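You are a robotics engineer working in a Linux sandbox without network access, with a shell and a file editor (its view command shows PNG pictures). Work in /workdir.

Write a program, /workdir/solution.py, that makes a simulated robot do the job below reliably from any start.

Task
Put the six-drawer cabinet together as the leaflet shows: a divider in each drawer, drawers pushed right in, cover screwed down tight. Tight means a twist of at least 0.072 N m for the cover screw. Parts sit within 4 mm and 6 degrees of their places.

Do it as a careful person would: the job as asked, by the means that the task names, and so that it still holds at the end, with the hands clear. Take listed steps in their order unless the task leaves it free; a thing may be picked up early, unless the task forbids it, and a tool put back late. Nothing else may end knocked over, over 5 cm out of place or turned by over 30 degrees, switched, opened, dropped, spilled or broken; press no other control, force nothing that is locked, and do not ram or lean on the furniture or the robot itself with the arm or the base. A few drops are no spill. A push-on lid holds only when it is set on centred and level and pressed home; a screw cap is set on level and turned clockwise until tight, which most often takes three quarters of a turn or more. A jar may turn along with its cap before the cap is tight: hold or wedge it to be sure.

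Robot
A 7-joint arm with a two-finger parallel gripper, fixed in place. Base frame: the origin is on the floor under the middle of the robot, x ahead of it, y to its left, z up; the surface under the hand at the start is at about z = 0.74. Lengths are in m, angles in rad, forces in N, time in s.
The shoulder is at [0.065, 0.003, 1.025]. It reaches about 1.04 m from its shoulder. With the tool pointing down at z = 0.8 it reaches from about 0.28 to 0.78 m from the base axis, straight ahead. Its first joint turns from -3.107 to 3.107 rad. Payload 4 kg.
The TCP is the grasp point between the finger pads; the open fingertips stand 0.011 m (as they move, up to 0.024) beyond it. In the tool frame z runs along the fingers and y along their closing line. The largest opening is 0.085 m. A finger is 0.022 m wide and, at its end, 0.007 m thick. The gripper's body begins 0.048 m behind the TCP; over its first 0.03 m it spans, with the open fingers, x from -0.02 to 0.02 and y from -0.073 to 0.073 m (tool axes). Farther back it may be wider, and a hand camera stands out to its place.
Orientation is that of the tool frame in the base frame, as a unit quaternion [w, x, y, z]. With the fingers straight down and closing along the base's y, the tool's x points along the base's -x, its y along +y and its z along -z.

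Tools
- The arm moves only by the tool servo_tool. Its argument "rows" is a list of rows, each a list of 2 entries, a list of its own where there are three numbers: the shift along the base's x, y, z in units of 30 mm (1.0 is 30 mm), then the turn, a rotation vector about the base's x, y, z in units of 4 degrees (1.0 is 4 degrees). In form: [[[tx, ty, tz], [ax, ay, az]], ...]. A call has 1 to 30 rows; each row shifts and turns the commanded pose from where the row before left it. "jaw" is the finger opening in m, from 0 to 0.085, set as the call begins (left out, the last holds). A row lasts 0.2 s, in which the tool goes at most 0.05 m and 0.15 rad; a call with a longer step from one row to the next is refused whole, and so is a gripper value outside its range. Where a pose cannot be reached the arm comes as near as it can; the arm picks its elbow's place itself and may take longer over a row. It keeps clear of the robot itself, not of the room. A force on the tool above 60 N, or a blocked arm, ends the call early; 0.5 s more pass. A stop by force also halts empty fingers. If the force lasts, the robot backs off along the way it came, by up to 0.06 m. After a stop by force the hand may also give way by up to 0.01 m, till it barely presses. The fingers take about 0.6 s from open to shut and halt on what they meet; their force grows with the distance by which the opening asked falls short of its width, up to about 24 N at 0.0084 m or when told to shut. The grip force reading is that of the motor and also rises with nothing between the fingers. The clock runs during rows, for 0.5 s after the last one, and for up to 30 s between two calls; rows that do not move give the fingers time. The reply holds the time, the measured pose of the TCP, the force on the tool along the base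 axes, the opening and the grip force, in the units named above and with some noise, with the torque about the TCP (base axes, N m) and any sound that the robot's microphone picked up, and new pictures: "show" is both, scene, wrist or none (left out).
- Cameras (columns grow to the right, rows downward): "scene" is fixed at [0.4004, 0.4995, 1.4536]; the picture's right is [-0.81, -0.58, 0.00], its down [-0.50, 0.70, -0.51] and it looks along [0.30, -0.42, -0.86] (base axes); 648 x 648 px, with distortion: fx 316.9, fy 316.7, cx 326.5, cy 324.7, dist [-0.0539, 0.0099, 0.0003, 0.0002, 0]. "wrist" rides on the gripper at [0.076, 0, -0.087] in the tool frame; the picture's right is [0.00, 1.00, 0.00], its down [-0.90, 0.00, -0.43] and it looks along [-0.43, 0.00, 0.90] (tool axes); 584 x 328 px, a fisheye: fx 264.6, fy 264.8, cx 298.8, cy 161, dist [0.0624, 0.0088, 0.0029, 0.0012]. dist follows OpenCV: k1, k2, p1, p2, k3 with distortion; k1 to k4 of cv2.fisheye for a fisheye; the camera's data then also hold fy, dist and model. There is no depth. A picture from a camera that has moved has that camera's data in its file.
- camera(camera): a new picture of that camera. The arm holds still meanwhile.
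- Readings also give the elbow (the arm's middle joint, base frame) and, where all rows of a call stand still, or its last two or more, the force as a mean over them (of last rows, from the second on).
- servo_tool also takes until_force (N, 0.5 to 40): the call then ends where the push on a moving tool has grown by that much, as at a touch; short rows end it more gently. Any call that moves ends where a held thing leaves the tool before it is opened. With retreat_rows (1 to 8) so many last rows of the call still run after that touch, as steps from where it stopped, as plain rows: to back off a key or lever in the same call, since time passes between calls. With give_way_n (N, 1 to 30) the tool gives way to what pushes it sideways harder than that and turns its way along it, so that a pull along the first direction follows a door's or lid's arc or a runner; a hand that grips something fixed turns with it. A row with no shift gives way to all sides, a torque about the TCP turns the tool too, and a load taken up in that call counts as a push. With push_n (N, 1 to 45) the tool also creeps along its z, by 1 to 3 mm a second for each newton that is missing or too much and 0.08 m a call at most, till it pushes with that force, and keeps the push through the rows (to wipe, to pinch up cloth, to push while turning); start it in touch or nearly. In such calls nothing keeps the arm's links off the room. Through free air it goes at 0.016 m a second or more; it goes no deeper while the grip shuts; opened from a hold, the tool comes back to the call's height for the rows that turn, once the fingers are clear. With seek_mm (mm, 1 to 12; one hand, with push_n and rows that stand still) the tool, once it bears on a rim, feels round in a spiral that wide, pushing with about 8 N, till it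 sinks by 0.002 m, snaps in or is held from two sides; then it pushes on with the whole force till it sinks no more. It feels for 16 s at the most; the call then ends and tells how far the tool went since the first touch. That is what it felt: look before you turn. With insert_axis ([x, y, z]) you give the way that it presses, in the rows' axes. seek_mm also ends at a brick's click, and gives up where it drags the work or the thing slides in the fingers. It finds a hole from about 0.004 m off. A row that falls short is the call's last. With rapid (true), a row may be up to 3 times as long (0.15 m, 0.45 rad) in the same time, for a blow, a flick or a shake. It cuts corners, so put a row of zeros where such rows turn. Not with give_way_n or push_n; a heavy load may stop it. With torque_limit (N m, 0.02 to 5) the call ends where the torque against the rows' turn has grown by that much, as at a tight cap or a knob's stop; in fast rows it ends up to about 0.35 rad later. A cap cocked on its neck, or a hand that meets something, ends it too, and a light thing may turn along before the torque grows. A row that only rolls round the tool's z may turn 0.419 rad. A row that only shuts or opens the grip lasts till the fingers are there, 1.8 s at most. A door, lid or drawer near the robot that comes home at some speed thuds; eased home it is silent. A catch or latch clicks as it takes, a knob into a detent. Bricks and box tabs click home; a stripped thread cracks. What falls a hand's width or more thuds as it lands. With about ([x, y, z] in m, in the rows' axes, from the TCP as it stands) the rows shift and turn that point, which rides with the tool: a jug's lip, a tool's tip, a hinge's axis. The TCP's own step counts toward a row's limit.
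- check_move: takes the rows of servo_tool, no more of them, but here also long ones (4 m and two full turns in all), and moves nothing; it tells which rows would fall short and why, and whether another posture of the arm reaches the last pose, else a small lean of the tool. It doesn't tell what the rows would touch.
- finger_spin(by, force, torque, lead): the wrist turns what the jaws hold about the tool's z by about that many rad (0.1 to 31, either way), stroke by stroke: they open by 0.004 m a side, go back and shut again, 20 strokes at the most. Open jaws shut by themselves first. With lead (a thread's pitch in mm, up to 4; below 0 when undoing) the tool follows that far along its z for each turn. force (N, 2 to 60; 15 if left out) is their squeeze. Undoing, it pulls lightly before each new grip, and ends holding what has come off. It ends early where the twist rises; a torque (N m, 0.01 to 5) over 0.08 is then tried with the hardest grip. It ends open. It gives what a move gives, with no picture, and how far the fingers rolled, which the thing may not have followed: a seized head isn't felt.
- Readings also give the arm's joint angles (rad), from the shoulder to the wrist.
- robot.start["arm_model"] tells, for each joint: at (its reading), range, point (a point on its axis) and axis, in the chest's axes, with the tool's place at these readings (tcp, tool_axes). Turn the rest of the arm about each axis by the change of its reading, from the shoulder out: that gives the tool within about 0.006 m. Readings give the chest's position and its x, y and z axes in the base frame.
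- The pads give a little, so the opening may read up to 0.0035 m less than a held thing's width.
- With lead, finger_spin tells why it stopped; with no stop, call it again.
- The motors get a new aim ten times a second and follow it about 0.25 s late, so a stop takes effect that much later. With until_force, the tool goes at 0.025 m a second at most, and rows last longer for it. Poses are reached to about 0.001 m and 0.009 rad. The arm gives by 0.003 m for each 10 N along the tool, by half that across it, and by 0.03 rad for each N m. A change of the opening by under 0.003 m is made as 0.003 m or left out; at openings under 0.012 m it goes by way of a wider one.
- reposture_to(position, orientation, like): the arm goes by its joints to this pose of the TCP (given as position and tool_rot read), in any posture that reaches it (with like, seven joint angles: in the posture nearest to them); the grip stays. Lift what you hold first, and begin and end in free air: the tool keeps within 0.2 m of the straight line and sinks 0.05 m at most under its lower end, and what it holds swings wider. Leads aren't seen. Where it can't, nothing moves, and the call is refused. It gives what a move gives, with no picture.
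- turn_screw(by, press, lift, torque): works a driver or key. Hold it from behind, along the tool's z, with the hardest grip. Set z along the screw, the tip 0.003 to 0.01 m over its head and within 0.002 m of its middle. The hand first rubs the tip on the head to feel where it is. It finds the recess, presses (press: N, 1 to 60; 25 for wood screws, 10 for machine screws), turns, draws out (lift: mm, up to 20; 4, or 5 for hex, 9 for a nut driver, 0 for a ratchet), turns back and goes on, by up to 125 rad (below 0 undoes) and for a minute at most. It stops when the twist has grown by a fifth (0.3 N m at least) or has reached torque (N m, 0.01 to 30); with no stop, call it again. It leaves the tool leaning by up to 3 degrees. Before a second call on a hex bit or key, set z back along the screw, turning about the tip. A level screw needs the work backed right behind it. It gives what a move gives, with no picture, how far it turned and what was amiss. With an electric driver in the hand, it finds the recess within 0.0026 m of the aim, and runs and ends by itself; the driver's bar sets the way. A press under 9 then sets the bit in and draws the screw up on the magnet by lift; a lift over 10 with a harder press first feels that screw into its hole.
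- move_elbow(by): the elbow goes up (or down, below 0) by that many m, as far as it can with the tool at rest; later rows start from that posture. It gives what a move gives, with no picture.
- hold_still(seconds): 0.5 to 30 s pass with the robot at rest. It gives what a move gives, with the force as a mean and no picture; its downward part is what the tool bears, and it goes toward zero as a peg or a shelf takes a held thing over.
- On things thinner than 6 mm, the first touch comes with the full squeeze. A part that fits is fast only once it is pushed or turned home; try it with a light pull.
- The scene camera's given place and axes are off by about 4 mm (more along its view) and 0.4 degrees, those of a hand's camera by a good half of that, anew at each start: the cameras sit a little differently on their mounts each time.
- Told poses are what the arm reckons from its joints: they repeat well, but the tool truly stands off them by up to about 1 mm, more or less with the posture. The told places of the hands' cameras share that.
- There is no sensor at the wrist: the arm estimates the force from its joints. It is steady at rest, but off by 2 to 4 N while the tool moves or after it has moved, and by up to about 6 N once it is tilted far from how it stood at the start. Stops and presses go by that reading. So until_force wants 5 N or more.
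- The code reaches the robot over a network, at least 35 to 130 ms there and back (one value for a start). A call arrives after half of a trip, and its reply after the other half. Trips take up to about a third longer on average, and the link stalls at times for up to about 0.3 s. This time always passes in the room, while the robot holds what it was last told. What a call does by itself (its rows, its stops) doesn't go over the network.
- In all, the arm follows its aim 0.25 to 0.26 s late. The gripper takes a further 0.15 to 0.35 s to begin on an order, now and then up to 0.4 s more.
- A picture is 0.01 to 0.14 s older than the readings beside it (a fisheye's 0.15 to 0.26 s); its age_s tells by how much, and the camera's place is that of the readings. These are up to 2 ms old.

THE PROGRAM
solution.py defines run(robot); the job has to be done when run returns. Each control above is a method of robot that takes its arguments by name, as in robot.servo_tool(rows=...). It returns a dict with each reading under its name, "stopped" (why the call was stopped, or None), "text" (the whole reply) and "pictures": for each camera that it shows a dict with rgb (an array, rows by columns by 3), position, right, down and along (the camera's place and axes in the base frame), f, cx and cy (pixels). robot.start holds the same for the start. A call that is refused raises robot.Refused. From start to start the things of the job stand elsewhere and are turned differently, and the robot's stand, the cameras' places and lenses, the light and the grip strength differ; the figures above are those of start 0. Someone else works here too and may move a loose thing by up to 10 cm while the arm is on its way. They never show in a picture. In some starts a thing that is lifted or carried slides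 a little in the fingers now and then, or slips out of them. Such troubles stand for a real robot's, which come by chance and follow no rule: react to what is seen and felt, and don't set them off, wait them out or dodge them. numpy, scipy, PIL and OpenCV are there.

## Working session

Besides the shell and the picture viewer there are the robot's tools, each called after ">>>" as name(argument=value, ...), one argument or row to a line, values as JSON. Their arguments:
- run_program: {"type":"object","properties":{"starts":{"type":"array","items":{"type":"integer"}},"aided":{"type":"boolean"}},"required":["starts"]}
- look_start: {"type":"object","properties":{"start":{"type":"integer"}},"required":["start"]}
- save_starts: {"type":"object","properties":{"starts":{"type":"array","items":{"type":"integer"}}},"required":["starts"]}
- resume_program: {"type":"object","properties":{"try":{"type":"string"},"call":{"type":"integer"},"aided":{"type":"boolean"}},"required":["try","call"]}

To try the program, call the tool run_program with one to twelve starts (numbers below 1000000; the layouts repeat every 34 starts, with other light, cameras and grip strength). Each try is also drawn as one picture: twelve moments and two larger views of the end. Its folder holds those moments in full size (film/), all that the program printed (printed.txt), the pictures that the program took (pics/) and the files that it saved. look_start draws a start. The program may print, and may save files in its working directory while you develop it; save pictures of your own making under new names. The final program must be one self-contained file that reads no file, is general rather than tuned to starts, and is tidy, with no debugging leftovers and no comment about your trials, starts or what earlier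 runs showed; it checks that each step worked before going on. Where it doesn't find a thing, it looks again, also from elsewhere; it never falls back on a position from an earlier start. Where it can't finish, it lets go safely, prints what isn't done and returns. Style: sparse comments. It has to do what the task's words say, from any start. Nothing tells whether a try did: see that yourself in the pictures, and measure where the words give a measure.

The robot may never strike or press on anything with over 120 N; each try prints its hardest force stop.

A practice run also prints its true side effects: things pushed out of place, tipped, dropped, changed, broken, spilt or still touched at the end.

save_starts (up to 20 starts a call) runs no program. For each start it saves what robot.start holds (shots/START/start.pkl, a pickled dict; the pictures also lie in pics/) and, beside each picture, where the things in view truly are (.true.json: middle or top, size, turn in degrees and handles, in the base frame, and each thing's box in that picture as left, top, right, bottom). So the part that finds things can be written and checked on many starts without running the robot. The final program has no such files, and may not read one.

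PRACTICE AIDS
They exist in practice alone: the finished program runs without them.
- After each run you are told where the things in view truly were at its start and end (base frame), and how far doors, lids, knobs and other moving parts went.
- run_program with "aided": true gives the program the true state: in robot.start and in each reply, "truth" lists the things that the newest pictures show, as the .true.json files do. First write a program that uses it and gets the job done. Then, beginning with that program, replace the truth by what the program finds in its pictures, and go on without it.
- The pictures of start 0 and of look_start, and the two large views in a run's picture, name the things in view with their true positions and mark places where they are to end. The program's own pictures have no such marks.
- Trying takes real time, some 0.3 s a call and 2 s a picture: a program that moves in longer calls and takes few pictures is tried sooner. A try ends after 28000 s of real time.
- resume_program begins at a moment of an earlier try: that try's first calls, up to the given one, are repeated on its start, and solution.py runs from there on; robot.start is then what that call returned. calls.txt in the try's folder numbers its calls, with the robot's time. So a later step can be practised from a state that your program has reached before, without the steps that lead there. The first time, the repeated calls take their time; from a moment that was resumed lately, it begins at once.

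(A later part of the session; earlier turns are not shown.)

View /workdir/v/a.png

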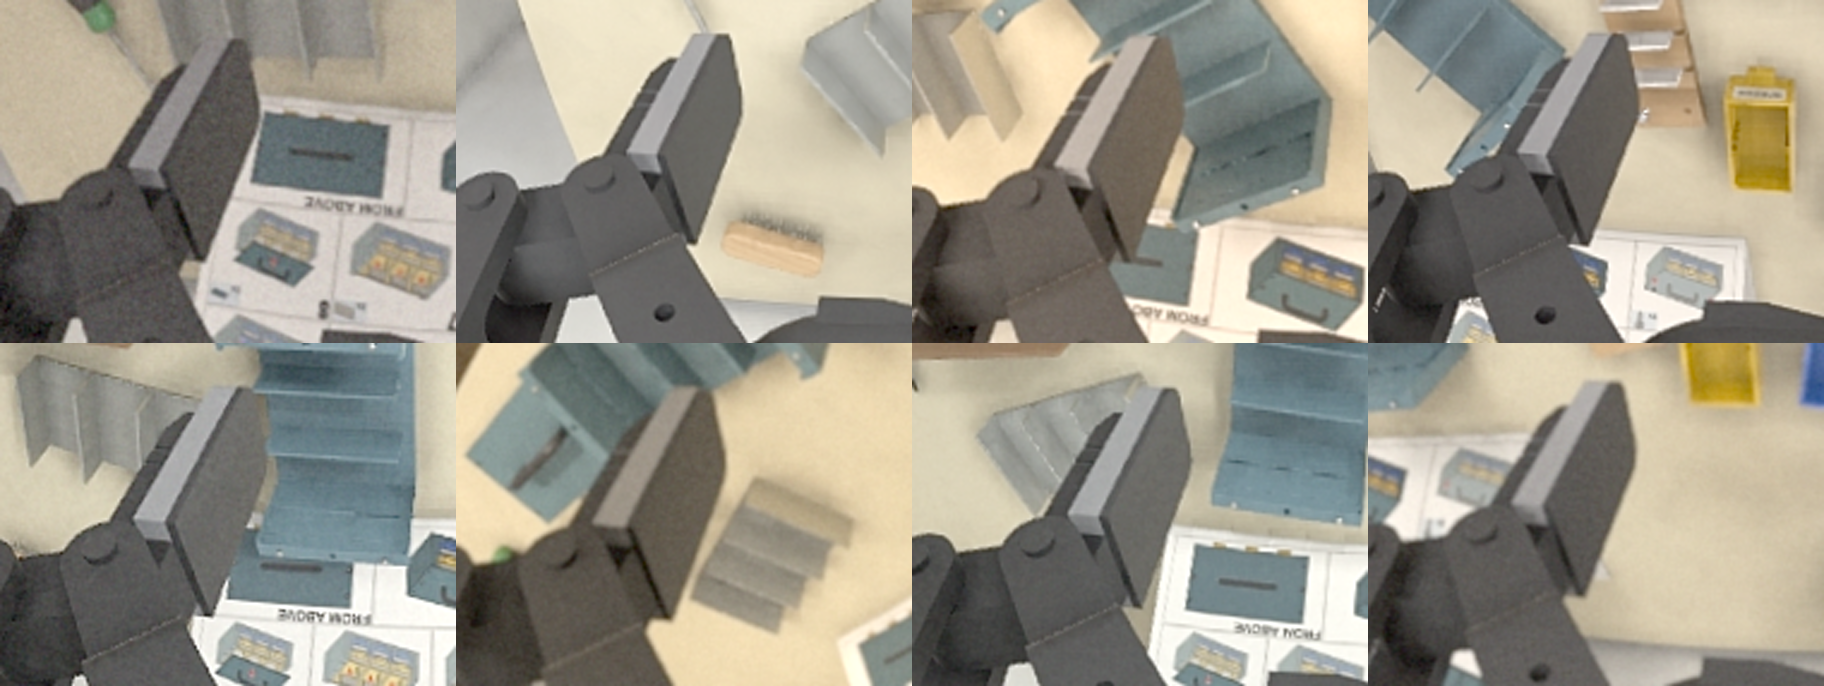

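```bash
cd /workdir; mkdir -p src; cat > src/a_geom.py <<'E'
"""Assembles the six-drawer cabinet: parts are located by fitting box models to the wrist camera's pictures."""
import itertools

import cv2
import numpy as np
from scipy import ndimage
from scipy.spatial.transform import Rotation

MM = 1e-3
DEG = np.pi / 180
UP = np.array([0.0, 0.0, 1.0])


# ---------------------------------------------------------------- poses (4 x 4 matrices)

def pose(at=(0, 0, 0), axes=None):
    T = np.eye(4)
    T[:3, 3] = at
    if axes is not None:
        T[:3, :3] = axes
    return T


def shift(x=0.0, y=0.0, z=0.0):
    return pose((x, y, z))


def turn(x=0.0, y=0.0, z=0.0):
    return pose(axes=Rotation.from_rotvec([x, y, z]).as_matrix())


def flat(x, y, z, yaw):
    return shift(x, y, z) @ turn(z=yaw)


def inv(T):
    return pose(-T[:3, :3].T @ T[:3, 3], T[:3, :3].T)


def apply(T, points):
    return np.asarray(points) @ T[:3, :3].T + T[:3, 3]


def rotvec(T):
    return Rotation.from_matrix(T[:3, :3]).as_rotvec()


def yaw_of(T):
    return np.arctan2(T[1, 0] - T[0, 1], T[0, 0] + T[1, 1])


def wrap(angle):
    return (angle + np.pi) % (2 * np.pi) - np.pi


def unit(v):
    return v / np.maximum(np.linalg.norm(v, axis=-1, keepdims=True), 1e-12)


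def gap(A, B):
    """Distance and angle between two poses."""
    return np.linalg.norm(A[:3, 3] - B[:3, 3]), np.linalg.norm(rotvec(inv(A) @ B))


def nudge(T, step, centre):
    """T shifted by step[:3] and turned by step[3:] about a point, all in the outer frame."""
    return pose(centre + step[:3]) @ turn(*step[3:]) @ pose(-centre) @ T


DOWN = turn(y=np.pi)
MOUNT = pose((0.0756, 0.0, -0.0868), np.array([[0, -0.90260, -0.43048], [1, 0, 0], [0, -0.43048, 0.90260]]))


# ---------------------------------------------------------------- shapes

class Shape:
    """Boxes (x0, x1, y0, y1, z0, z1) and level rings (x, y, z, radius) in mm, with points along their edges."""

    def __init__(self, boxes, rings=(), hidden=(), step=2.5):
        drawn = np.sort(np.array(boxes, float).reshape(-1, 3, 2), axis=2) * MM
        self.boxes = np.concatenate([drawn, np.sort(np.array(hidden, float).reshape(-1, 3, 2), axis=2) * MM])
        self.low, self.high = self.boxes[:, :, 0].min(0), self.boxes[:, :, 1].max(0)
        self.centre = (self.low + self.high) / 2
        points, tangents = [], []
        for box, axis in itertools.product(drawn, range(3)):
            length = box[axis, 1] - box[axis, 0]
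            if length < 4 * MM:
                continue
            count = max(1, int(length / (step * MM)) - 1)
            a, b = np.delete(np.eye(3), axis, 0)
            for i, j in itertools.product((0, 1), repeat=2):
                line = np.outer(box[axis, 0] + length * np.arange(1, count + 1) / (count + 1), np.eye(3)[axis])
                line += a * (box[:, i] @ a) + b * (box[:, j] @ b)
                filled = [self.holds(line + 5e-5 * (u * a + v * b)) for u in (-1, 1) for v in (-1, 1)]
                line = line[np.sum(filled, 0) % 2 == 1]
                points.append(line)
                tangents.append(np.tile(np.eye(3)[axis], (len(line), 1)))
        self.straight = sum(map(len, points))
        for x, y, z, radius in rings:
            t = np.arange(12) * np.pi / 6
            points.append(np.c_[x + radius * np.cos(t), y + radius * np.sin(t), z + 0 * t] * MM)
            tangents.append(np.c_[-np.sin(t), np.cos(t), 0 * t])
        self.points, self.tangents = np.concatenate(points), np.concatenate(tangents)

    def holds(self, points, margin=0.0):
        p = points[:, None, :]
        return ((p > self.boxes[:, :, 0] - margin) & (p < self.boxes[:, :, 1] + margin)).all(2).any(1)


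def hides(boxes, eye, points):
    """Which points the boxes hide from the eye."""
    ray = points - eye
    length = np.linalg.norm(ray, axis=1)
    with np.errstate(divide='ignore', invalid='ignore'):
        t = (boxes + [2e-5, -2e-5] - eye[:, None])[None] / ray[:, None, :, None]
    enter, leave = t.min(3).max(2), t.max(3).min(2)
    return ((enter < leave) & (leave > 0) & (enter < 1 - 3e-4 / length[:, None])).any(1)


def mirrored(items, axes='x'):
    """Boxes together with their mirror images."""
    items = [list(item) for item in items]
    for axis in axes:
        k = 2 * 'xy'.index(axis)
        items += [item[:k] + [-item[k + 1], -item[k]] + item[k + 2:] for item in items]
    return items
E
cat > dev/meas.py <<'E'
import sys,pickle,glob
exec(open('/workdir/src/a_geom.py').read())
np.set_printoptions(precision=3,suppress=True,linewidth=150)
class V:
    def __init__(s,pic,w=0.085):
        s.pic=pic; s.img=pic['rgb'].astype(np.float32)
        C=Rotation.from_matrix(np.stack([pic['right'],pic['down'],pic['along']],1)).as_matrix()
        s.told=pose(pic['position'],C); s.cam=s.told; s.tool=s.told@inv(MOUNT); s.w=w
        s.grip=np.array(mirrored([[-14,14,w*500-3,w*500+12,-30,15],[-24,24,w*500-8,w*500+45,-60,-12]],'y')+[[-40,40,-50,50,-100,-48]],float).reshape(-1,3,2)*MM
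    def px(s,X):
        p=s.pic;d=p['dist']; r=np.hypot(X[...,0],X[...,1])+1e-12; th=np.arctan2(r,X[...,2]); t2=th*th
        k=th*(1+t2*(d[0]+t2*(d[1]+t2*(d[2]+t2*d[3]))))/r
        return np.stack([X[...,0]*k*p['f']+p['cx'],X[...,1]*k*p['fy']+p['cy']],-1)
    def project(s,P): return s.px(apply(inv(s.cam),P))
def probe(v,sh,T,reach,gripmask=True):
    P=apply(T,sh.points); eye=v.cam[:3,3]
    ok=~hides(sh.boxes,apply(inv(T),eye),sh.points)
    if gripmask:
        G=inv(v.tool); ok&=~hides(v.grip,apply(G,eye),apply(G,P))
    uv=v.project(P); ok&=(uv[:,0]>6)&(uv[:,0]<577)&(uv[:,1]>6)&(uv[:,1]<321)
    Tn=sh.tangents@T[:3,:3].T; m=np.cross(unit(P-eye),Tn); ok&=np.linalg.norm(m,axis=1)>0.3
    idx=np.nonzero(ok)[0]; P,uv,Tn,m=P[idx],uv[idx],Tn[idx],unit(m[idx])
    if len(idx)==0: return None
    t=unit(v.project(P+1e-4*Tn)-uv); n=np.c_[-t[:,1],t[:,0]]
    g=m*(((v.project(P+1e-4*m)-uv)*n).sum(1)/1e-4)[:,None]
    S=np.arange(-reach-2,reach+2.01,0.5); A=np.array([-2,-1,0,1,2.])*1.2
    a=np.where(idx<sh.straight,1,0.3)
    xy=(uv[:,None,None]+S[None,:,None,None]*n[:,None,None]+A[None,None,:,None]*(t*a[:,None])[:,None,None]).astype(np.float32)
    pr=cv2.remap(v.img,xy[...,0].reshape(len(idx),-1),xy[...,1].reshape(len(idx),-1),cv2.INTER_CUBIC,borderMode=cv2.BORDER_REPLICATE).reshape(len(idx),len(S),5,3).mean(2)
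    gr=np.linalg.norm(ndimage.gaussian_filter1d(pr,1.3,axis=1,order=1)*2,axis=2)[:,3:-3]; S=S[3:-3]
    c=gr[:,1:-1]; pk=(c>gr[:,:-2])&(c>=gr[:,2:])&(c>2.5)
    sub=S[1:-1]+0.25*(gr[:,:-2]-gr[:,2:])/np.minimum(gr[:,:-2]-2*c+gr[:,2:],-1e-6)
    sc=np.where(pk,np.minimum(c,15)*np.exp(-0.5*(sub/(0.6*reach))**2),0)
    b=sc.argmax(1); r=np.arange(len(idx)); good=sc[r,b]>0
    return dict(idx=idx[good],P=P[good],g=g[good],s=sub[r,b][good],c=c[r,b][good],uv=uv[good],n=n[good],alluv=uv)
def load(f): return V(pickle.load(open(f,'rb'))['pic'])
def overlay(v,items,sc=3,gain=1.6):
    im=cv2.resize(np.clip((v.pic['rgb'][:,:,::-1]/255.)**0.8*255*gain,0,255).astype(np.uint8),None,fx=sc,fy=sc,interpolation=cv2.INTER_CUBIC)
    for sh,T in items:
        m=probe(v,sh,T,2,sh.__dict__.get('mask',True))
        if m:
            for u in m['alluv']: cv2.circle(im,tuple(np.round(((u+0.5)*sc-0.5)*16).astype(int)),14,(0,0,255),-1,cv2.LINE_AA,4)
    return im
def bundle(objs,views,fix,reaches,free_mount=True,prior=0.0006):
    # objs: dict name -> dict(make,par,free,T,views)
    per={k:np.zeros(6) for k in views}
    for reach in reaches:
        cols={};n=6
        for k,o in objs.items(): cols[k]=n; n+=3+len(o['free'])
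        for k in views: cols[k]=n; n+=6
        H=np.zeros((n,n)); b=np.zeros(n); res=[]
        for k,v in views.items():
            v.cam=nudge(v.told@fix,per[k],v.tool[:3,3])
            i=cols[k]; w=1/np.array([prior]*3+[prior*1.5]*3)**2; H[range(i,i+6),range(i,i+6)]+=w; b[i:i+6]-=w*per[k]
        for k,o in objs.items():
            sh=o['make'](o['par']); D=[]
            for f in o['free']:
                p=dict(o['par']); p[f]+=1e-6; s2=o['make'](p)
                D.append((s2.points-sh.points)/1e-6 if len(s2.points)==len(sh.points) else sh.points*0)
            for vn in o['views']:
                v=views[vn]; m=probe(v,sh,o['T'],reach)
                if not m: continue
                J=np.zeros((len(m['s']),n)); g=m['g']; i=cols[k]
                J[:,i:i+2]=g[:,:2]; J[:,i+2]=np.cross(m['P']-o['T'][:3,3],g)[:,2]
                for j,d in enumerate(D): J[:,i+3+j]=((d[m['idx']]@o['T'][:3,:3].T)*g).sum(1)
                if free_mount:
                    J[:,:3]=-g@v.cam[:3,:3]; J[:,3:6]=-np.cross(m['P']-v.cam[:3,3],g)@v.cam[:3,:3]
                i=cols[vn]; J[:,i:i+3]=-g; J[:,i+3:i+6]=-np.cross(m['P']-v.tool[:3,3],g)
                w=np.minimum(m['c']/10,1)/(1+(m['s']/(0.3*reach))**2)/0.6**2
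                H+=J.T@(J*w[:,None]); b+=J.T@(w*m['s']); res+=list(m['s'])
            i=cols[k]+3
            for j in range(len(o['free'])): H[i+j,i+j]+=1
        H+=np.eye(n)*1e-2; H[range(6),range(6)]+=1/np.array([.003]*3+[.005]*3)**2
        d=np.linalg.solve(H,b); fix=fix@pose(d[:3])@turn(*d[3:6])
        for k,o in objs.items():
            i=cols[k]; o['T']=nudge(o['T'],np.r_[d[i:i+2],0,0,0,d[i+2]],o['T'][:3,3])
            for j,f in enumerate(o['free']): o['par'][f]+=d[i+3+j]
        for k in views: per[k]+=d[cols[k]:cols[k]+6]
    print('med res',np.median(np.abs(res)),len(res),'fix mm',fix[:3,3]*1000,'deg',rotvec(fix)/DEG)
    print('per view std',np.std(list(per.values()),0)*1000)
    for k,o in objs.items(): print(k,o['T'][:3,3]*1000,round(yaw_of(o['T'])/DEG,2),{a:round(float(b),2) for a,b in o['par'].items()})
    return fix
E
cat > dev/m1.py <<'E'
exec(open('/workdir/dev/meas.py').read())
R='runs/005_start0/'
names=['f%d'%i for i in range(8)]+['cv%d'%i for i in range(6)]+['sh%d'%i for i in range(6)]+['bp%d'%i for i in range(6)]
views={n:load(R+n+'.pkl') for n in names}
def frame(p):
    return Shape([[-100,100,-58,58,0,p['fl']]]+mirrored([[p['wi'],100,-58,58,p['fl'],p['h']],[p['li'],p['wi'],p['lb'],58,p['fl'],p['h']],[p['li'],p['wi'],-58,p['lf'],p['fl'],p['h']],
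       [p['le'],p['wi'],p['lf'],p['lee'],p['fl'],p['ph']],[p['p0'],p['p1'],p['pf'],p['pb'],p['fl'],p['ph']]]),
       rings=[(s*p['hx'],0,p['h'],p['hr']) for s in (-1,1)])
def cover(p):
    return Shape([[-100,100,-58,58,0,p['t']]],rings=[(s*p['hx'],0,p['t'],p['r0']) for s in (-1,1)]+[(s*p['hx'],u*p['hy'],p['t'],p['r1']) for s in (-1,1) for u in (-1,1)],hidden=[[-50,50,-6,6,4,44]])
def shelf(p):
    return Shape([[-p['x'],p['x'],-p['y'],p['y'],0,p['fl']]]+mirrored([[p['p0'],p['p1'],-p['y'],p['y'],p['fl'],p['h']],[p['o'],p['x'],-p['y'],p['y'],p['fl'],p['h']]]))
objs=dict(
 frame=dict(make=frame,par=dict(fl=6.01,wi=88.01,h=82.01,li=84.01,lb=54.01,lf=-54.01,le=84.51,lee=47.01,ph=41.01,p0=26.51,p1=29.51,pf=-54.51,pb=47.01,hx=94.,hr=2.5),free=['h'],T=flat(.574,.001,.74,-119*DEG),views=names[:8]),
 cover=dict(make=cover,par=dict(t=4.01,hx=94.,hy=40.,r0=2.5,r1=2.5),free=['t'],T=flat(.439,-.235,.74,-90*DEG),views=names[8:14]),
 shelf=dict(make=shelf,par=dict(x=87.01,y=51.01,fl=3.01,p0=26.51,p1=29.51,h=37.01,o=84.01),free=[],T=flat(.641,-.222,.74,-89*DEG),views=names[14:20]))
views={k:v for k,v in views.items() if not k.startswith('bp')}
fix=bundle(objs,views,np.eye(4),[8,8,6,6,4,4,3],prior=0.0001)
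for o in objs.values(): o['free']=list(o['par'])
fix=bundle(objs,views,fix,[5,4,4,3,3,3,2,2,2,1.5,1.5],prior=0.0004)
pickle.dump(fix,open('dev/fix0.pkl','wb'))
o=objs['frame']
cv2.imwrite('v/a.png',np.vstack([np.hstack([overlay(views[n],[(frame(o['par']),o['T'])])[0:800,450:1350] for n in r]) for r in (('f1','f3'),('f5','f7'))]))
E
time python3 dev/m1.py
```

```text
med res 0.6812761574983597 12681 fix mm [ 3.147 -0.69   4.423] deg [ 0.103 -0.343  0.638]
per view std [0.616 0.697 0.846 0.249 0.203 0.068]
frame [574.405   1.091 740.   ] -119.01 {'fl': 6.01, 'wi': 88.01, 'h': 83.39, 'li': 84.01, 'lb': 54.01, 'lf': -54.01, 'le': 84.51, 'lee': 47.01, 'ph': 41.01, 'p0': 26.51, 'p1': 29.51, 'pf': -54.51, 'pb': 47.01, 'hx': 94.0, 'hr': 2.5}
cover [ 440.212 -234.976  740.   ] -90.44 {'t': 3.25, 'hx': 94.0, 'hy': 40.0, 'r0': 2.5, 'r1': 2.5}
shelf [ 642.679 -221.513  740.   ] -89.85 {'x': 87.01, 'y': 51.01, 'fl': 3.01, 'p0': 26.51, 'p1': 29.51, 'h': 37.01, 'o': 84.01}
med res 0.19807851314544678 13060 fix mm [ 2.335 -1.791  5.001] deg [-0.127 -0.07   0.308]
per view std [0.777 0.852 0.296 0.337 0.311 0.168]
frame [574.456   1.075 740.   ] -118.61 {'fl': 11.19, 'wi': 87.94, 'h': 84.19, 'li': 84.26, 'lb': 54.06, 'lf': -57.93, 'le': 84.54, 'lee': 48.65, 'ph': 45.85, 'p0': 27.22, 'p1': 29.93, 'pf': -53.81, 'pb': 48.34, 'hx': 94.09, 'hr': 2.66}
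cover [ 440.201 -235.033  740.   ] -90.05 {'t': 1.99, 'hx': 93.95, 'hy': 40.0, 'r0': 2.64, 'r1': 2.6}
shelf [ 642.56  -221.404  740.   ] -89.48 {'x': 86.87, 'y': 50.78, 'fl': 0.1, 'p0': 27.16, 'p1': 29.78, 'h': 33.18, 'o': 84.15}
real	0m8.366s
user	0m14.510s
sys	0m0.219s
```

View /workdir/v/a.png

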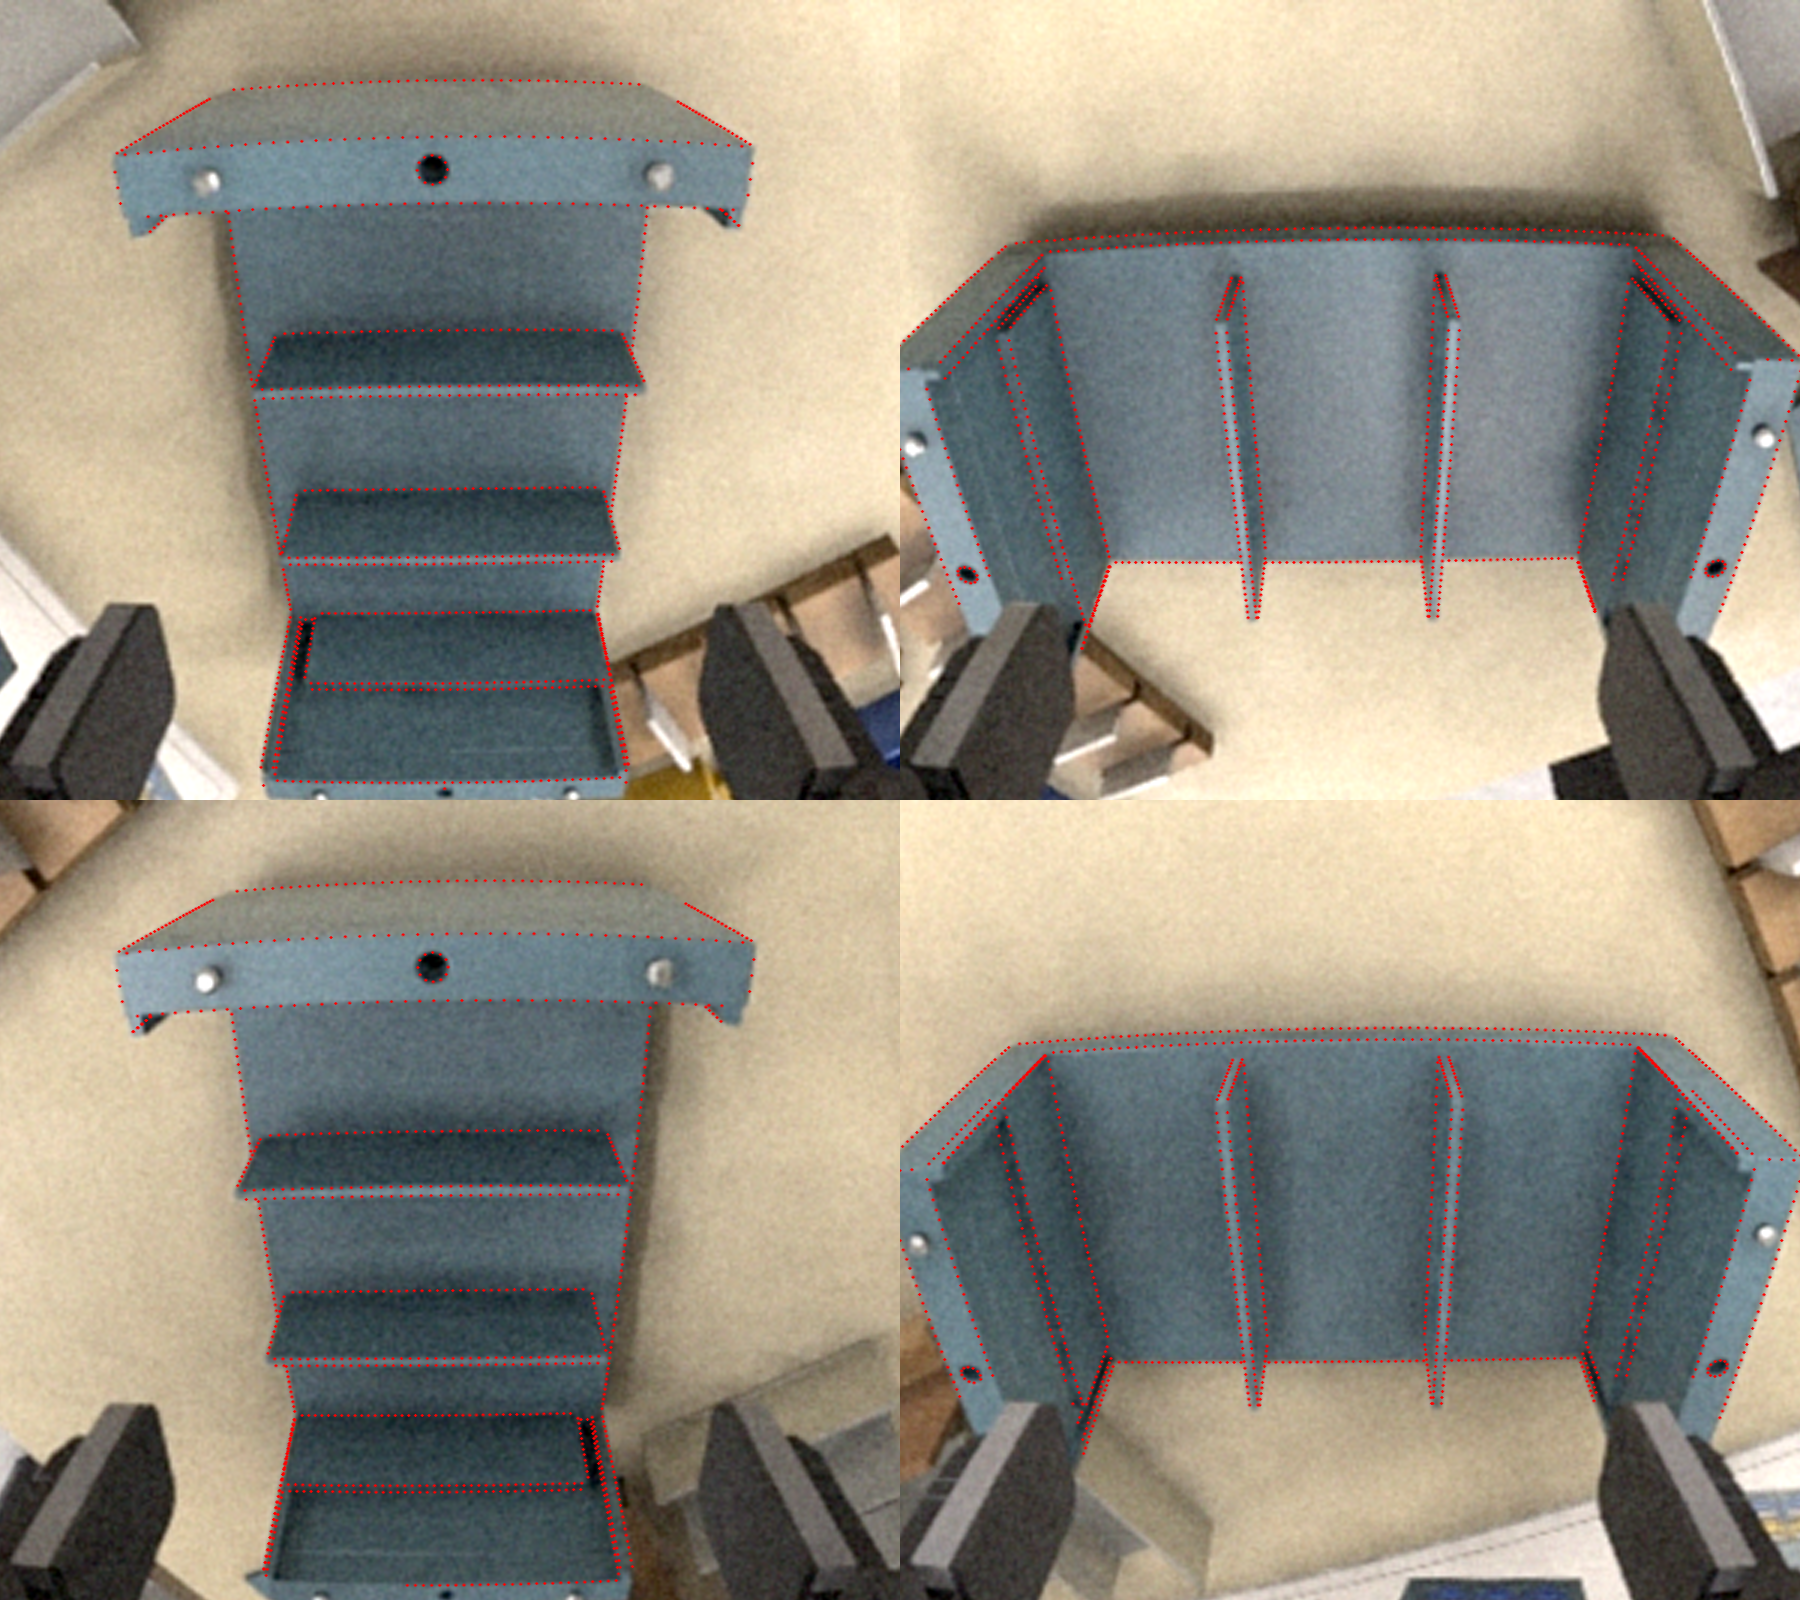

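```bash
cd /workdir; cat > dev/m2.py <<'E'
exec(open('/workdir/dev/m1.py').read().split("fix=bundle")[0])
objs['frame']['par'].update(fl=10.5,h=84.01,ph=45.5,p0=27.2,p1=29.9,lee=48.5,pb=48.4)
objs['shelf']['par'].update(p0=27.2,p1=29.9)
fix=pickle.load(open('dev/fix0.pkl','rb'))
fix=bundle(objs,views,fix,[4,4,3],prior=0.0004)
for o in objs.values(): o['free']=[k for k in o['par'] if k not in('lf',)]
fix=bundle(objs,views,fix,[5,4,4,3,3,3,2,2,2,1.5,1.5],prior=0.0006)
def ortho(v,T,xs,ys,z):
    X,Y=np.meshgrid(xs,ys); P=apply(T,np.stack([X,Y,X*0+z],-1)*MM); uv=v.project(P).astype(np.float32)
    return cv2.remap(v.img,uv[...,0],uv[...,1],cv2.INTER_CUBIC)[:,:,::-1]
T=objs['frame']['T']; rows=[]
for n,s in (('f1',1),('f5',-1),('f0',1),('f4',-1)):
    for sg in (s,):
        ys=np.arange(-62,62,0.08); xs=np.arange(80,102,0.08)
        im=ortho(views[n],T,xs*sg,ys,objs['frame']['par']['h']).transpose(1,0,2)
        im=np.clip(im*2.6,0,255).astype(np.uint8).copy()
        for y in range(-60,61,2): cv2.line(im,(int((y+62)/.08),0),(int((y+62)/.08),25 if y%10==0 else 12),(0,0,255))
        for x in range(80,102,2): cv2.line(im,(0,int((x-80)/.08)),(25 if x%10==0 else 12,int((x-80)/.08)),(0,0,255))
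        rows.append(im)
o=objs['shelf']
b=np.hstack([overlay(views[n],[(shelf(o['par']),o['T'])],2.5)[0:620,350:1125] for n in ('sh1','sh3')])
cv2.imwrite('v/a.png',np.vstack(rows+[b]))
E
time python3 dev/m2.py
```

```text
med res 0.3251408040523529 12731 fix mm [ 2.418 -1.414  4.244] deg [-0.084 -0.087  0.192]
per view std [0.667 0.66  1.434 0.524 0.437 0.309]
frame [574.44    1.078 740.   ] -118.53 {'fl': 10.5, 'wi': 88.01, 'h': 83.86, 'li': 84.01, 'lb': 54.01, 'lf': -54.01, 'le': 84.51, 'lee': 48.5, 'ph': 45.5, 'p0': 27.2, 'p1': 29.9, 'pf': -54.51, 'pb': 48.4, 'hx': 94.0, 'hr': 2.5}
cover [ 440.195 -235.032  740.   ] -89.94 {'t': 2.23, 'hx': 94.0, 'hy': 40.0, 'r0': 2.5, 'r1': 2.5}
shelf [ 642.513 -221.509  740.   ] -89.35 {'x': 87.01, 'y': 51.01, 'fl': 3.01, 'p0': 27.2, 'p1': 29.9, 'h': 37.01, 'o': 84.01}
med res 0.2016993910074234 11801 fix mm [ 2.38  -1.925  5.587] deg [-0.129 -0.084  0.297]
per view std [0.835 0.926 0.546 0.505 0.513 0.244]
frame [574.433   1.088 740.   ] -118.61 {'fl': 10.84, 'wi': 87.92, 'h': 83.84, 'li': 84.21, 'lb': 54.06, 'lf': -54.01, 'le': 84.52, 'lee': 48.65, 'ph': 45.53, 'p0': 27.21, 'p1': 29.92, 'pf': -53.8, 'pb': 48.36, 'hx': 94.07, 'hr': 2.66}
cover [ 440.17  -235.017  740.   ] -90.04 {'t': 0.99, 'hx': 93.94, 'hy': 39.99, 'r0': 2.65, 'r1': 2.6}
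shelf [ 642.689 -221.391  740.   ] -89.48 {'x': 86.53, 'y': 50.56, 'fl': 0.49, 'p0': 27.04, 'p1': 29.66, 'h': 33.38, 'o': 83.8}
real	0m6.917s
user	0m11.843s
sys	0m0.190s
```

View /workdir/v/a.png

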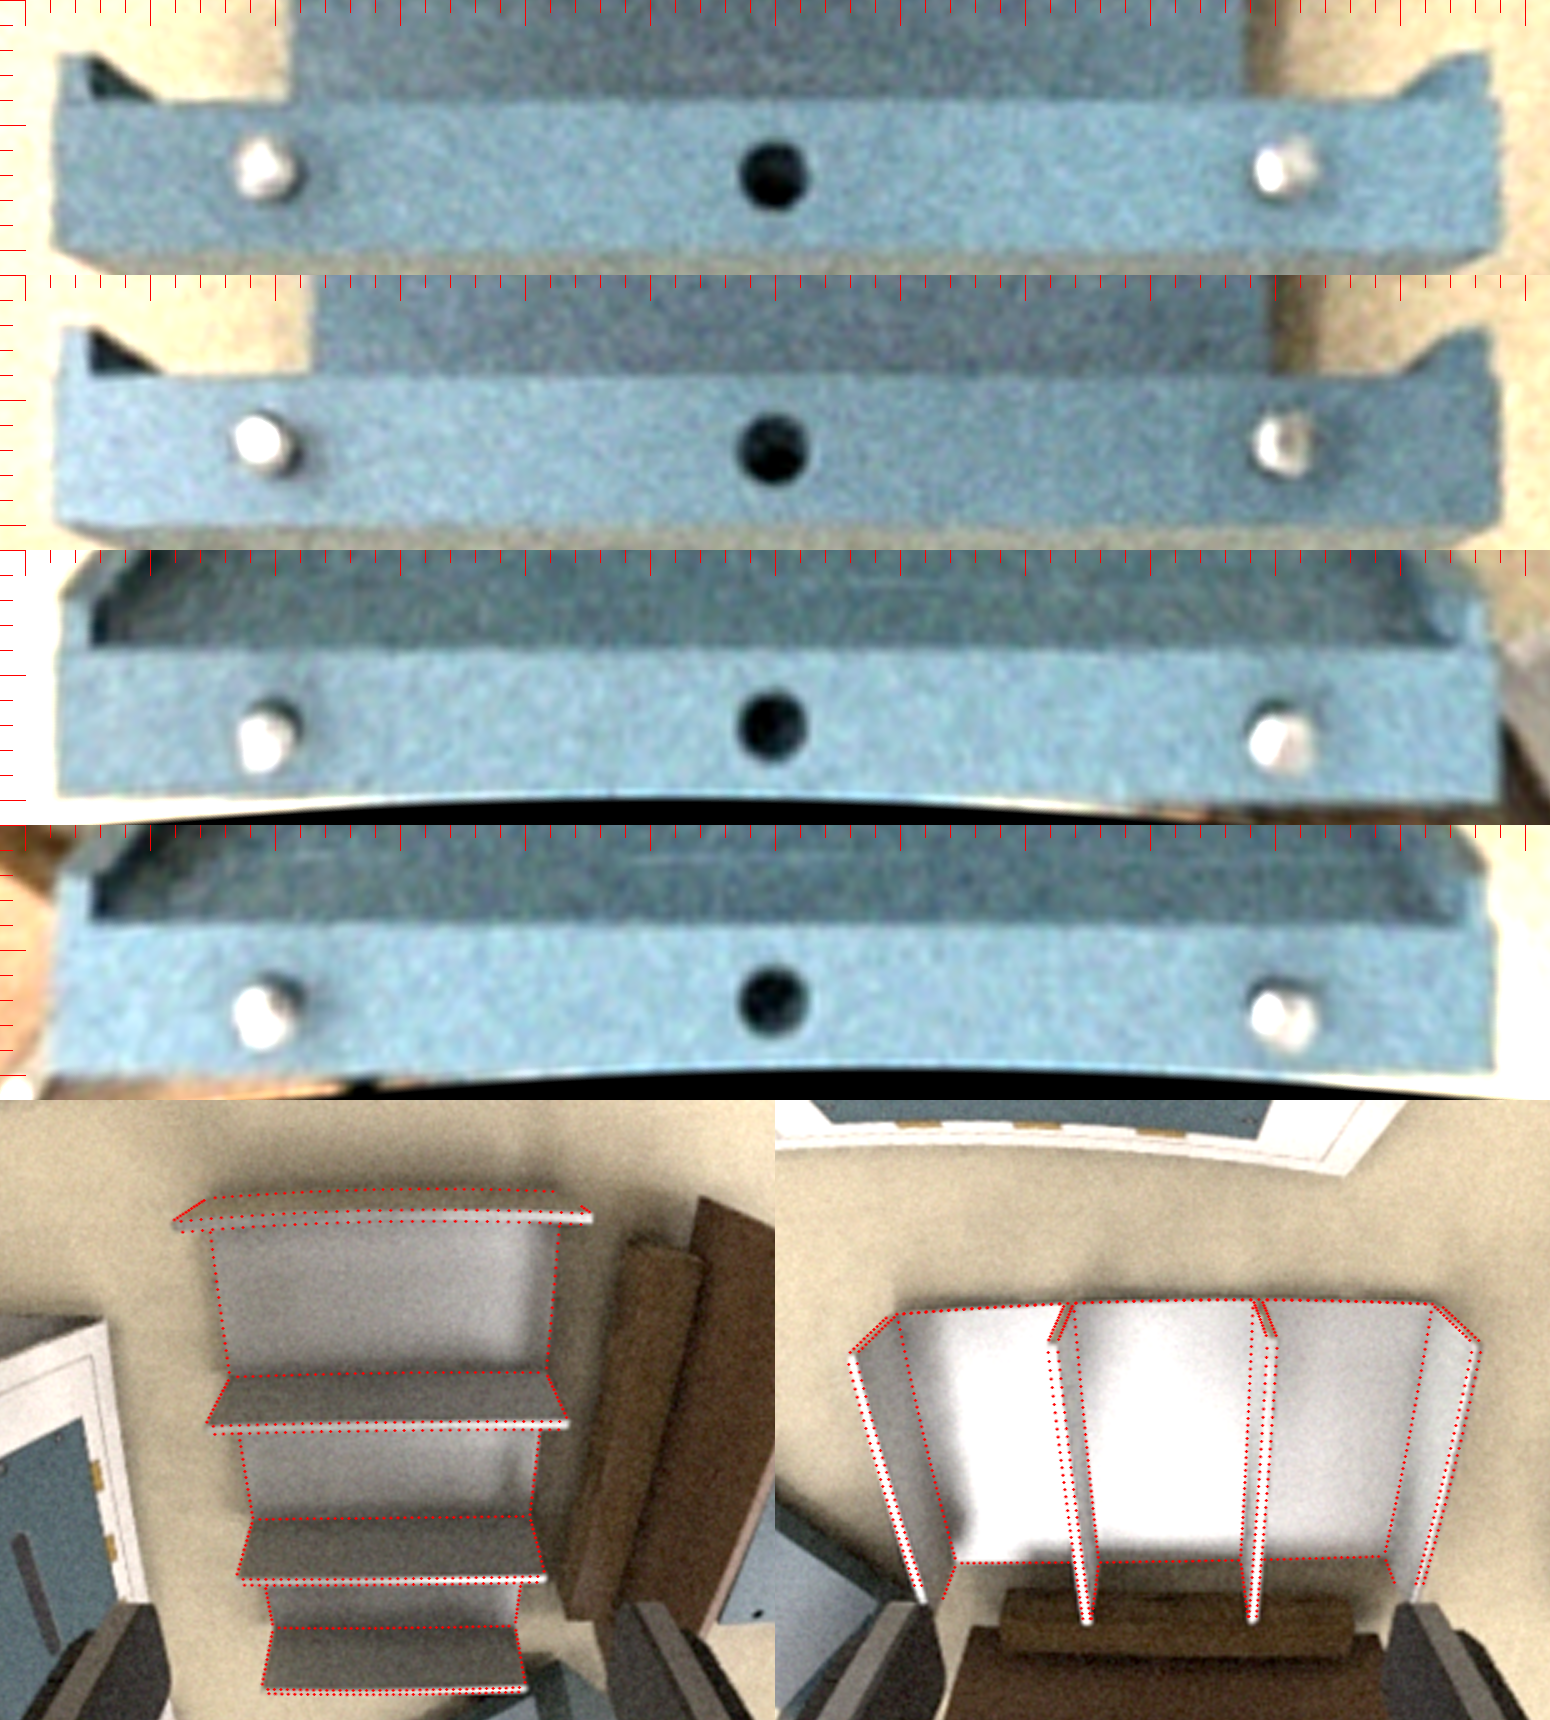

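```bash
cd /workdir; cat > dev/m3.py <<'E'
exec(open('/workdir/dev/meas.py').read())
R='runs/005_start0/'
F=['f%d'%i for i in range(8)];C=['cv%d'%i for i in range(6)];S=['sh%d'%i for i in range(6)];B=['bp%d'%i for i in range(6)];RK=['s%d'%i for i in range(6)]+['r%d'%i for i in range(4)]
views={n:load(R+n+'.pkl') for n in F+C+S+B+RK+['d0','d1','d2','d3']}
def frame(p):
    y=p['y']
    return Shape([[-100,100,-y,y,p['z0'],p['fl']]]+mirrored([[p['wi'],100,-y,y,p['fl'],p['h']],[p['li'],p['wi'],p['lb'],y,p['fl'],p['h']],[p['li'],p['wi'],-y,-p['lb'],p['fl'],p['h']],
       [p['li'],p['wi'],-p['lb'],p['lee'],p['fl'],p['ph']],[p['p0'],p['p1'],p['pf'],p['pb'],p['fl'],p['ph']]]),
       rings=[(s*p['hx'],0,p['h'],p['hr']) for s in (-1,1)]+[(s*p['hx'],u*40,p['pz'],p['pr']) for s in (-1,1) for u in (-1,1)])
def cover(p):
    return Shape([[-100,100,-p['y'],p['y'],0,p['t']]],rings=[(s*p['hx'],0,p['t'],p['r0']) for s in (-1,1)]+[(s*p['hx'],u*p['hy'],p['t'],p['r1']) for s in (-1,1) for u in (-1,1)],hidden=[[-50,50,-6,6,4,44]])
def shelf(p):
    return Shape([[-p['x'],p['x'],-p['y'],p['y'],0,p['fl']]]+mirrored([[p['p0'],p['p1'],-p['y'],p['y'],p['fl'],p['h']],[p['o'],p['x'],-p['y'],p['y'],p['fl'],p['h']]]))
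def panel(p):
    return Shape([[-p['x'],p['x'],-p['t'],p['t'],p['z0'],p['h']],[-p['sx'],p['sx'],-p['sy'],p['sy'],0,p['z0']]]+mirrored([[-p['sx'],p['sx'],p['si'],p['sy'],p['z0'],p['sh']]],'y'))
def drawer(p):
    x,y,xi,yi,h,f=[p[k] for k in ('x','y','xi','yi','h','fl')]
    return Shape([[-x,x,-y,y,0,f],[-p['kx'],p['kx'],-p['ky'],-y,p['k0'],p['k1']]]+mirrored([[xi,x,-y,y,f,h]])+mirrored([[-xi,xi,yi,y,f,h]],'y')+mirrored([[p['rx'],xi,p['r0'],p['r1'],f,p['rh']]],'xy'))
def rack(p):
    ys=[(i-2.5)*p['pitch'] for i in range(6)]; x=p['x'];s=p['s']
    e=[p['y0']]+[v for y in ys for v in (y-s,y+s)]+[p['y1']]
    return Shape([[-x,x,p['y0'],p['y1'],0,p['b']]]+[[-x,x,e[2*i],e[2*i+1],p['b'],p['h']] for i in range(7)]+[[-x,x,p['y1'],p['y2'],0,p['h2']]]+[[-p['dx'],p['dx'],y-p['dt'],y+p['dt'],p['b'],p['dh']] for y in ys],
      rings=[(-p['hx'],p['hy'],p['h2'],p['hr']),(p['hx'],p['hy'],p['sz'],p['sr'])])
objs=dict(
 frame=dict(make=frame,par=dict(y=57.8,z0=3.,fl=13.5,wi=88.01,h=87.,li=84.3,lb=54.71,lee=48.6,ph=48.5,p0=27.2,p1=29.9,pf=-54.01,pb=48.4,hx=94.,hr=2.6,pz=91.,pr=2.2),T=flat(.5744,.001,.74,-118.6*DEG),views=F),
 cover=dict(make=cover,par=dict(y=57.8,t=3.9,hx=94.,hy=40.,r0=2.6,r1=2.6),T=flat(.440,-.235,.74,-90*DEG),views=C),
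 shelf=dict(make=shelf,par=dict(x=86.9,y=50.8,fl=3.01,p0=27.1,p1=29.8,h=36.7,o=84.01),T=flat(.6425,-.2214,.74,-89.4*DEG),views=S),
 panel=dict(make=panel,par=dict(x=86.9,t=1.9,z0=5.1,h=76.,sx=70.1,sy=17.1,si=2.6,sh=20.1),T=flat(.553,-.225,.74,-92*DEG),views=B),
 drawer=dict(make=drawer,par=dict(x=26.01,y=50.1,xi=23.51,yi=47.6,h=32.01,fl=2.5,kx=11.1,ky=63.1,k0=3.1,k1=12.1,rx=20.6,r0=2.6,r1=4.3,rh=30.1),T=flat(.432+.0065*.99,.274+.0065*.139,.74,-82*DEG),views=['d0','d1']),
 rack=dict(make=rack,par=dict(pitch=34.,x=28.1,s=2.1,y0=-101.,y1=102.1,y2=141.1,b=5.1,h=15.1,h2=15.9,dx=22.4,dt=1.45,dh=32.,hx=17.,hy=124.,hr=2.3,sz=26.,sr=4.),T=flat(.5455,.178,.74,-86*DEG),views=RK))
for o in objs.values(): o['free']=[]
fix=pickle.load(open('dev/fix0.pkl','rb'))@pose((0,1.3e-3,-2.7e-3))
fix=bundle(objs,views,fix,[6,4,4,3],prior=0.0003)
for n,o in objs.items(): o['free']=[k for k in o['par'] if (n,k) not in (('shelf','h'),('rack','b'),('panel','z0'),('panel','si'))]
fix=bundle(objs,views,fix,[6,6,5,4,4,3,3,3,2,2,2,1.5,1.5],prior=0.0005)
pickle.dump(fix,open('dev/fix1.pkl','wb'))
def ov(k,n): o=objs[k]; return overlay(views[n],[(o['make'](o['par']),o['T'])],2.4,1.4)[0:600,300:1150]
cv2.imwrite('v/a.png',np.vstack([np.hstack([ov('drawer','d0'),ov('drawer','d1')]),np.hstack([ov('rack','s1'),ov('rack','s3')]),np.hstack([ov('panel','bp1'),ov('panel','bp3')])]))
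E
time python3 dev/m3.py
```

```text
med res 0.3455970734357834 20391 fix mm [ 2.326 -0.538  2.478] deg [-0.077 -0.082  0.094]
per view std [0.34  0.336 0.786 0.285 0.483 0.278]
frame [574.451   1.062 740.   ] -118.42 {'y': 57.8, 'z0': 3.0, 'fl': 13.5, 'wi': 88.01, 'h': 87.0, 'li': 84.3, 'lb': 54.71, 'lee': 48.6, 'ph': 48.5, 'p0': 27.2, 'p1': 29.9, 'pf': -54.01, 'pb': 48.4, 'hx': 94.0, 'hr': 2.6, 'pz': 91.0, 'pr': 2.2}
cover [ 440.158 -234.991  740.   ] -89.85 {'y': 57.8, 't': 3.9, 'hx': 94.0, 'hy': 40.0, 'r0': 2.6, 'r1': 2.6}
shelf [ 642.499 -221.375  740.   ] -89.28 {'x': 86.9, 'y': 50.8, 'fl': 3.01, 'p0': 27.1, 'p1': 29.8, 'h': 36.7, 'o': 84.01}
panel [ 552.606 -224.457  740.   ] -91.89 {'x': 86.9, 't': 1.9, 'z0': 5.1, 'h': 76.0, 'sx': 70.1, 'sy': 17.1, 'si': 2.6, 'sh': 20.1}
drawer [439.087 276.493 740.   ] -82.21 {'x': 26.01, 'y': 50.1, 'xi': 23.51, 'yi': 47.6, 'h': 32.01, 'fl': 2.5, 'kx': 11.1, 'ky': 63.1, 'k0': 3.1, 'k1': 12.1, 'rx': 20.6, 'r0': 2.6, 'r1': 4.3, 'rh': 30.1}
rack [546.278 178.018 740.   ] -85.81 {'pitch': 34.0, 'x': 28.1, 's': 2.1, 'y0': -101.0, 'y1': 102.1, 'y2': 141.1, 'b': 5.1, 'h': 15.1, 'h2': 15.9, 'dx': 22.4, 'dt': 1.45, 'dh': 32.0, 'hx': 17.0, 'hy': 124.0, 'hr': 2.3, 'sz': 26.0, 'sr': 4.0}
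med res 0.2026921510696411 20431 fix mm [ 2.099 -0.936  3.047] deg [-0.136 -0.017  0.061]
per view std [0.405 0.38  0.344 0.238 0.598 0.27 ]
frame [574.445   1.076 740.   ] -118.37 {'y': 57.76, 'z0': 2.37, 'fl': 13.98, 'wi': 87.86, 'h': 86.45, 'li': 84.22, 'lb': 53.96, 'lee': 48.52, 'ph': 48.26, 'p0': 27.16, 'p1': 29.89, 'pf': -53.73, 'pb': 48.29, 'hx': 93.99, 'hr': 2.67, 'pz': 89.04, 'pr': 2.19}
cover [ 440.133 -234.967  740.   ] -89.81 {'y': 58.09, 't': 3.78, 'hx': 94.01, 'hy': 40.04, 'r0': 2.66, 'r1': 2.62}
shelf [ 642.706 -221.375  740.   ] -89.22 {'x': 86.21, 'y': 50.38, 'fl': 4.13, 'p0': 26.96, 'p1': 29.57, 'h': 36.7, 'o': 83.55}
panel [ 552.848 -224.403  740.   ] -91.9 {'x': 86.11, 't': 1.77, 'z0': 5.1, 'h': 75.92, 'sx': 69.64, 'sy': 19.08, 'si': 2.6, 'sh': 19.09}
drawer [439.13  275.658 740.   ] -82.24 {'x': 25.52, 'y': 49.28, 'xi': 22.85, 'yi': 46.55, 'h': 31.87, 'fl': 4.23, 'kx': 10.65, 'ky': 61.49, 'k0': 3.97, 'k1': 13.73, 'rx': 23.15, 'r0': 1.89, 'r1': 3.93, 'rh': 30.1}
rack [546.283 178.792 740.   ] -85.81 {'pitch': 33.83, 'x': 29.62, 's': 2.18, 'y0': -102.22, 'y1': 102.03, 'y2': 144.19, 'b': 5.1, 'h': 13.36, 'h2': 12.66, 'dx': 22.14, 'dt': 1.45, 'dh': 31.45, 'hx': 17.92, 'hy': 126.36, 'hr': 2.59, 'sz': 22.96, 'sr': 2.88}
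real	0m18.901s
user	0m32.340s
sys	0m0.281s
```

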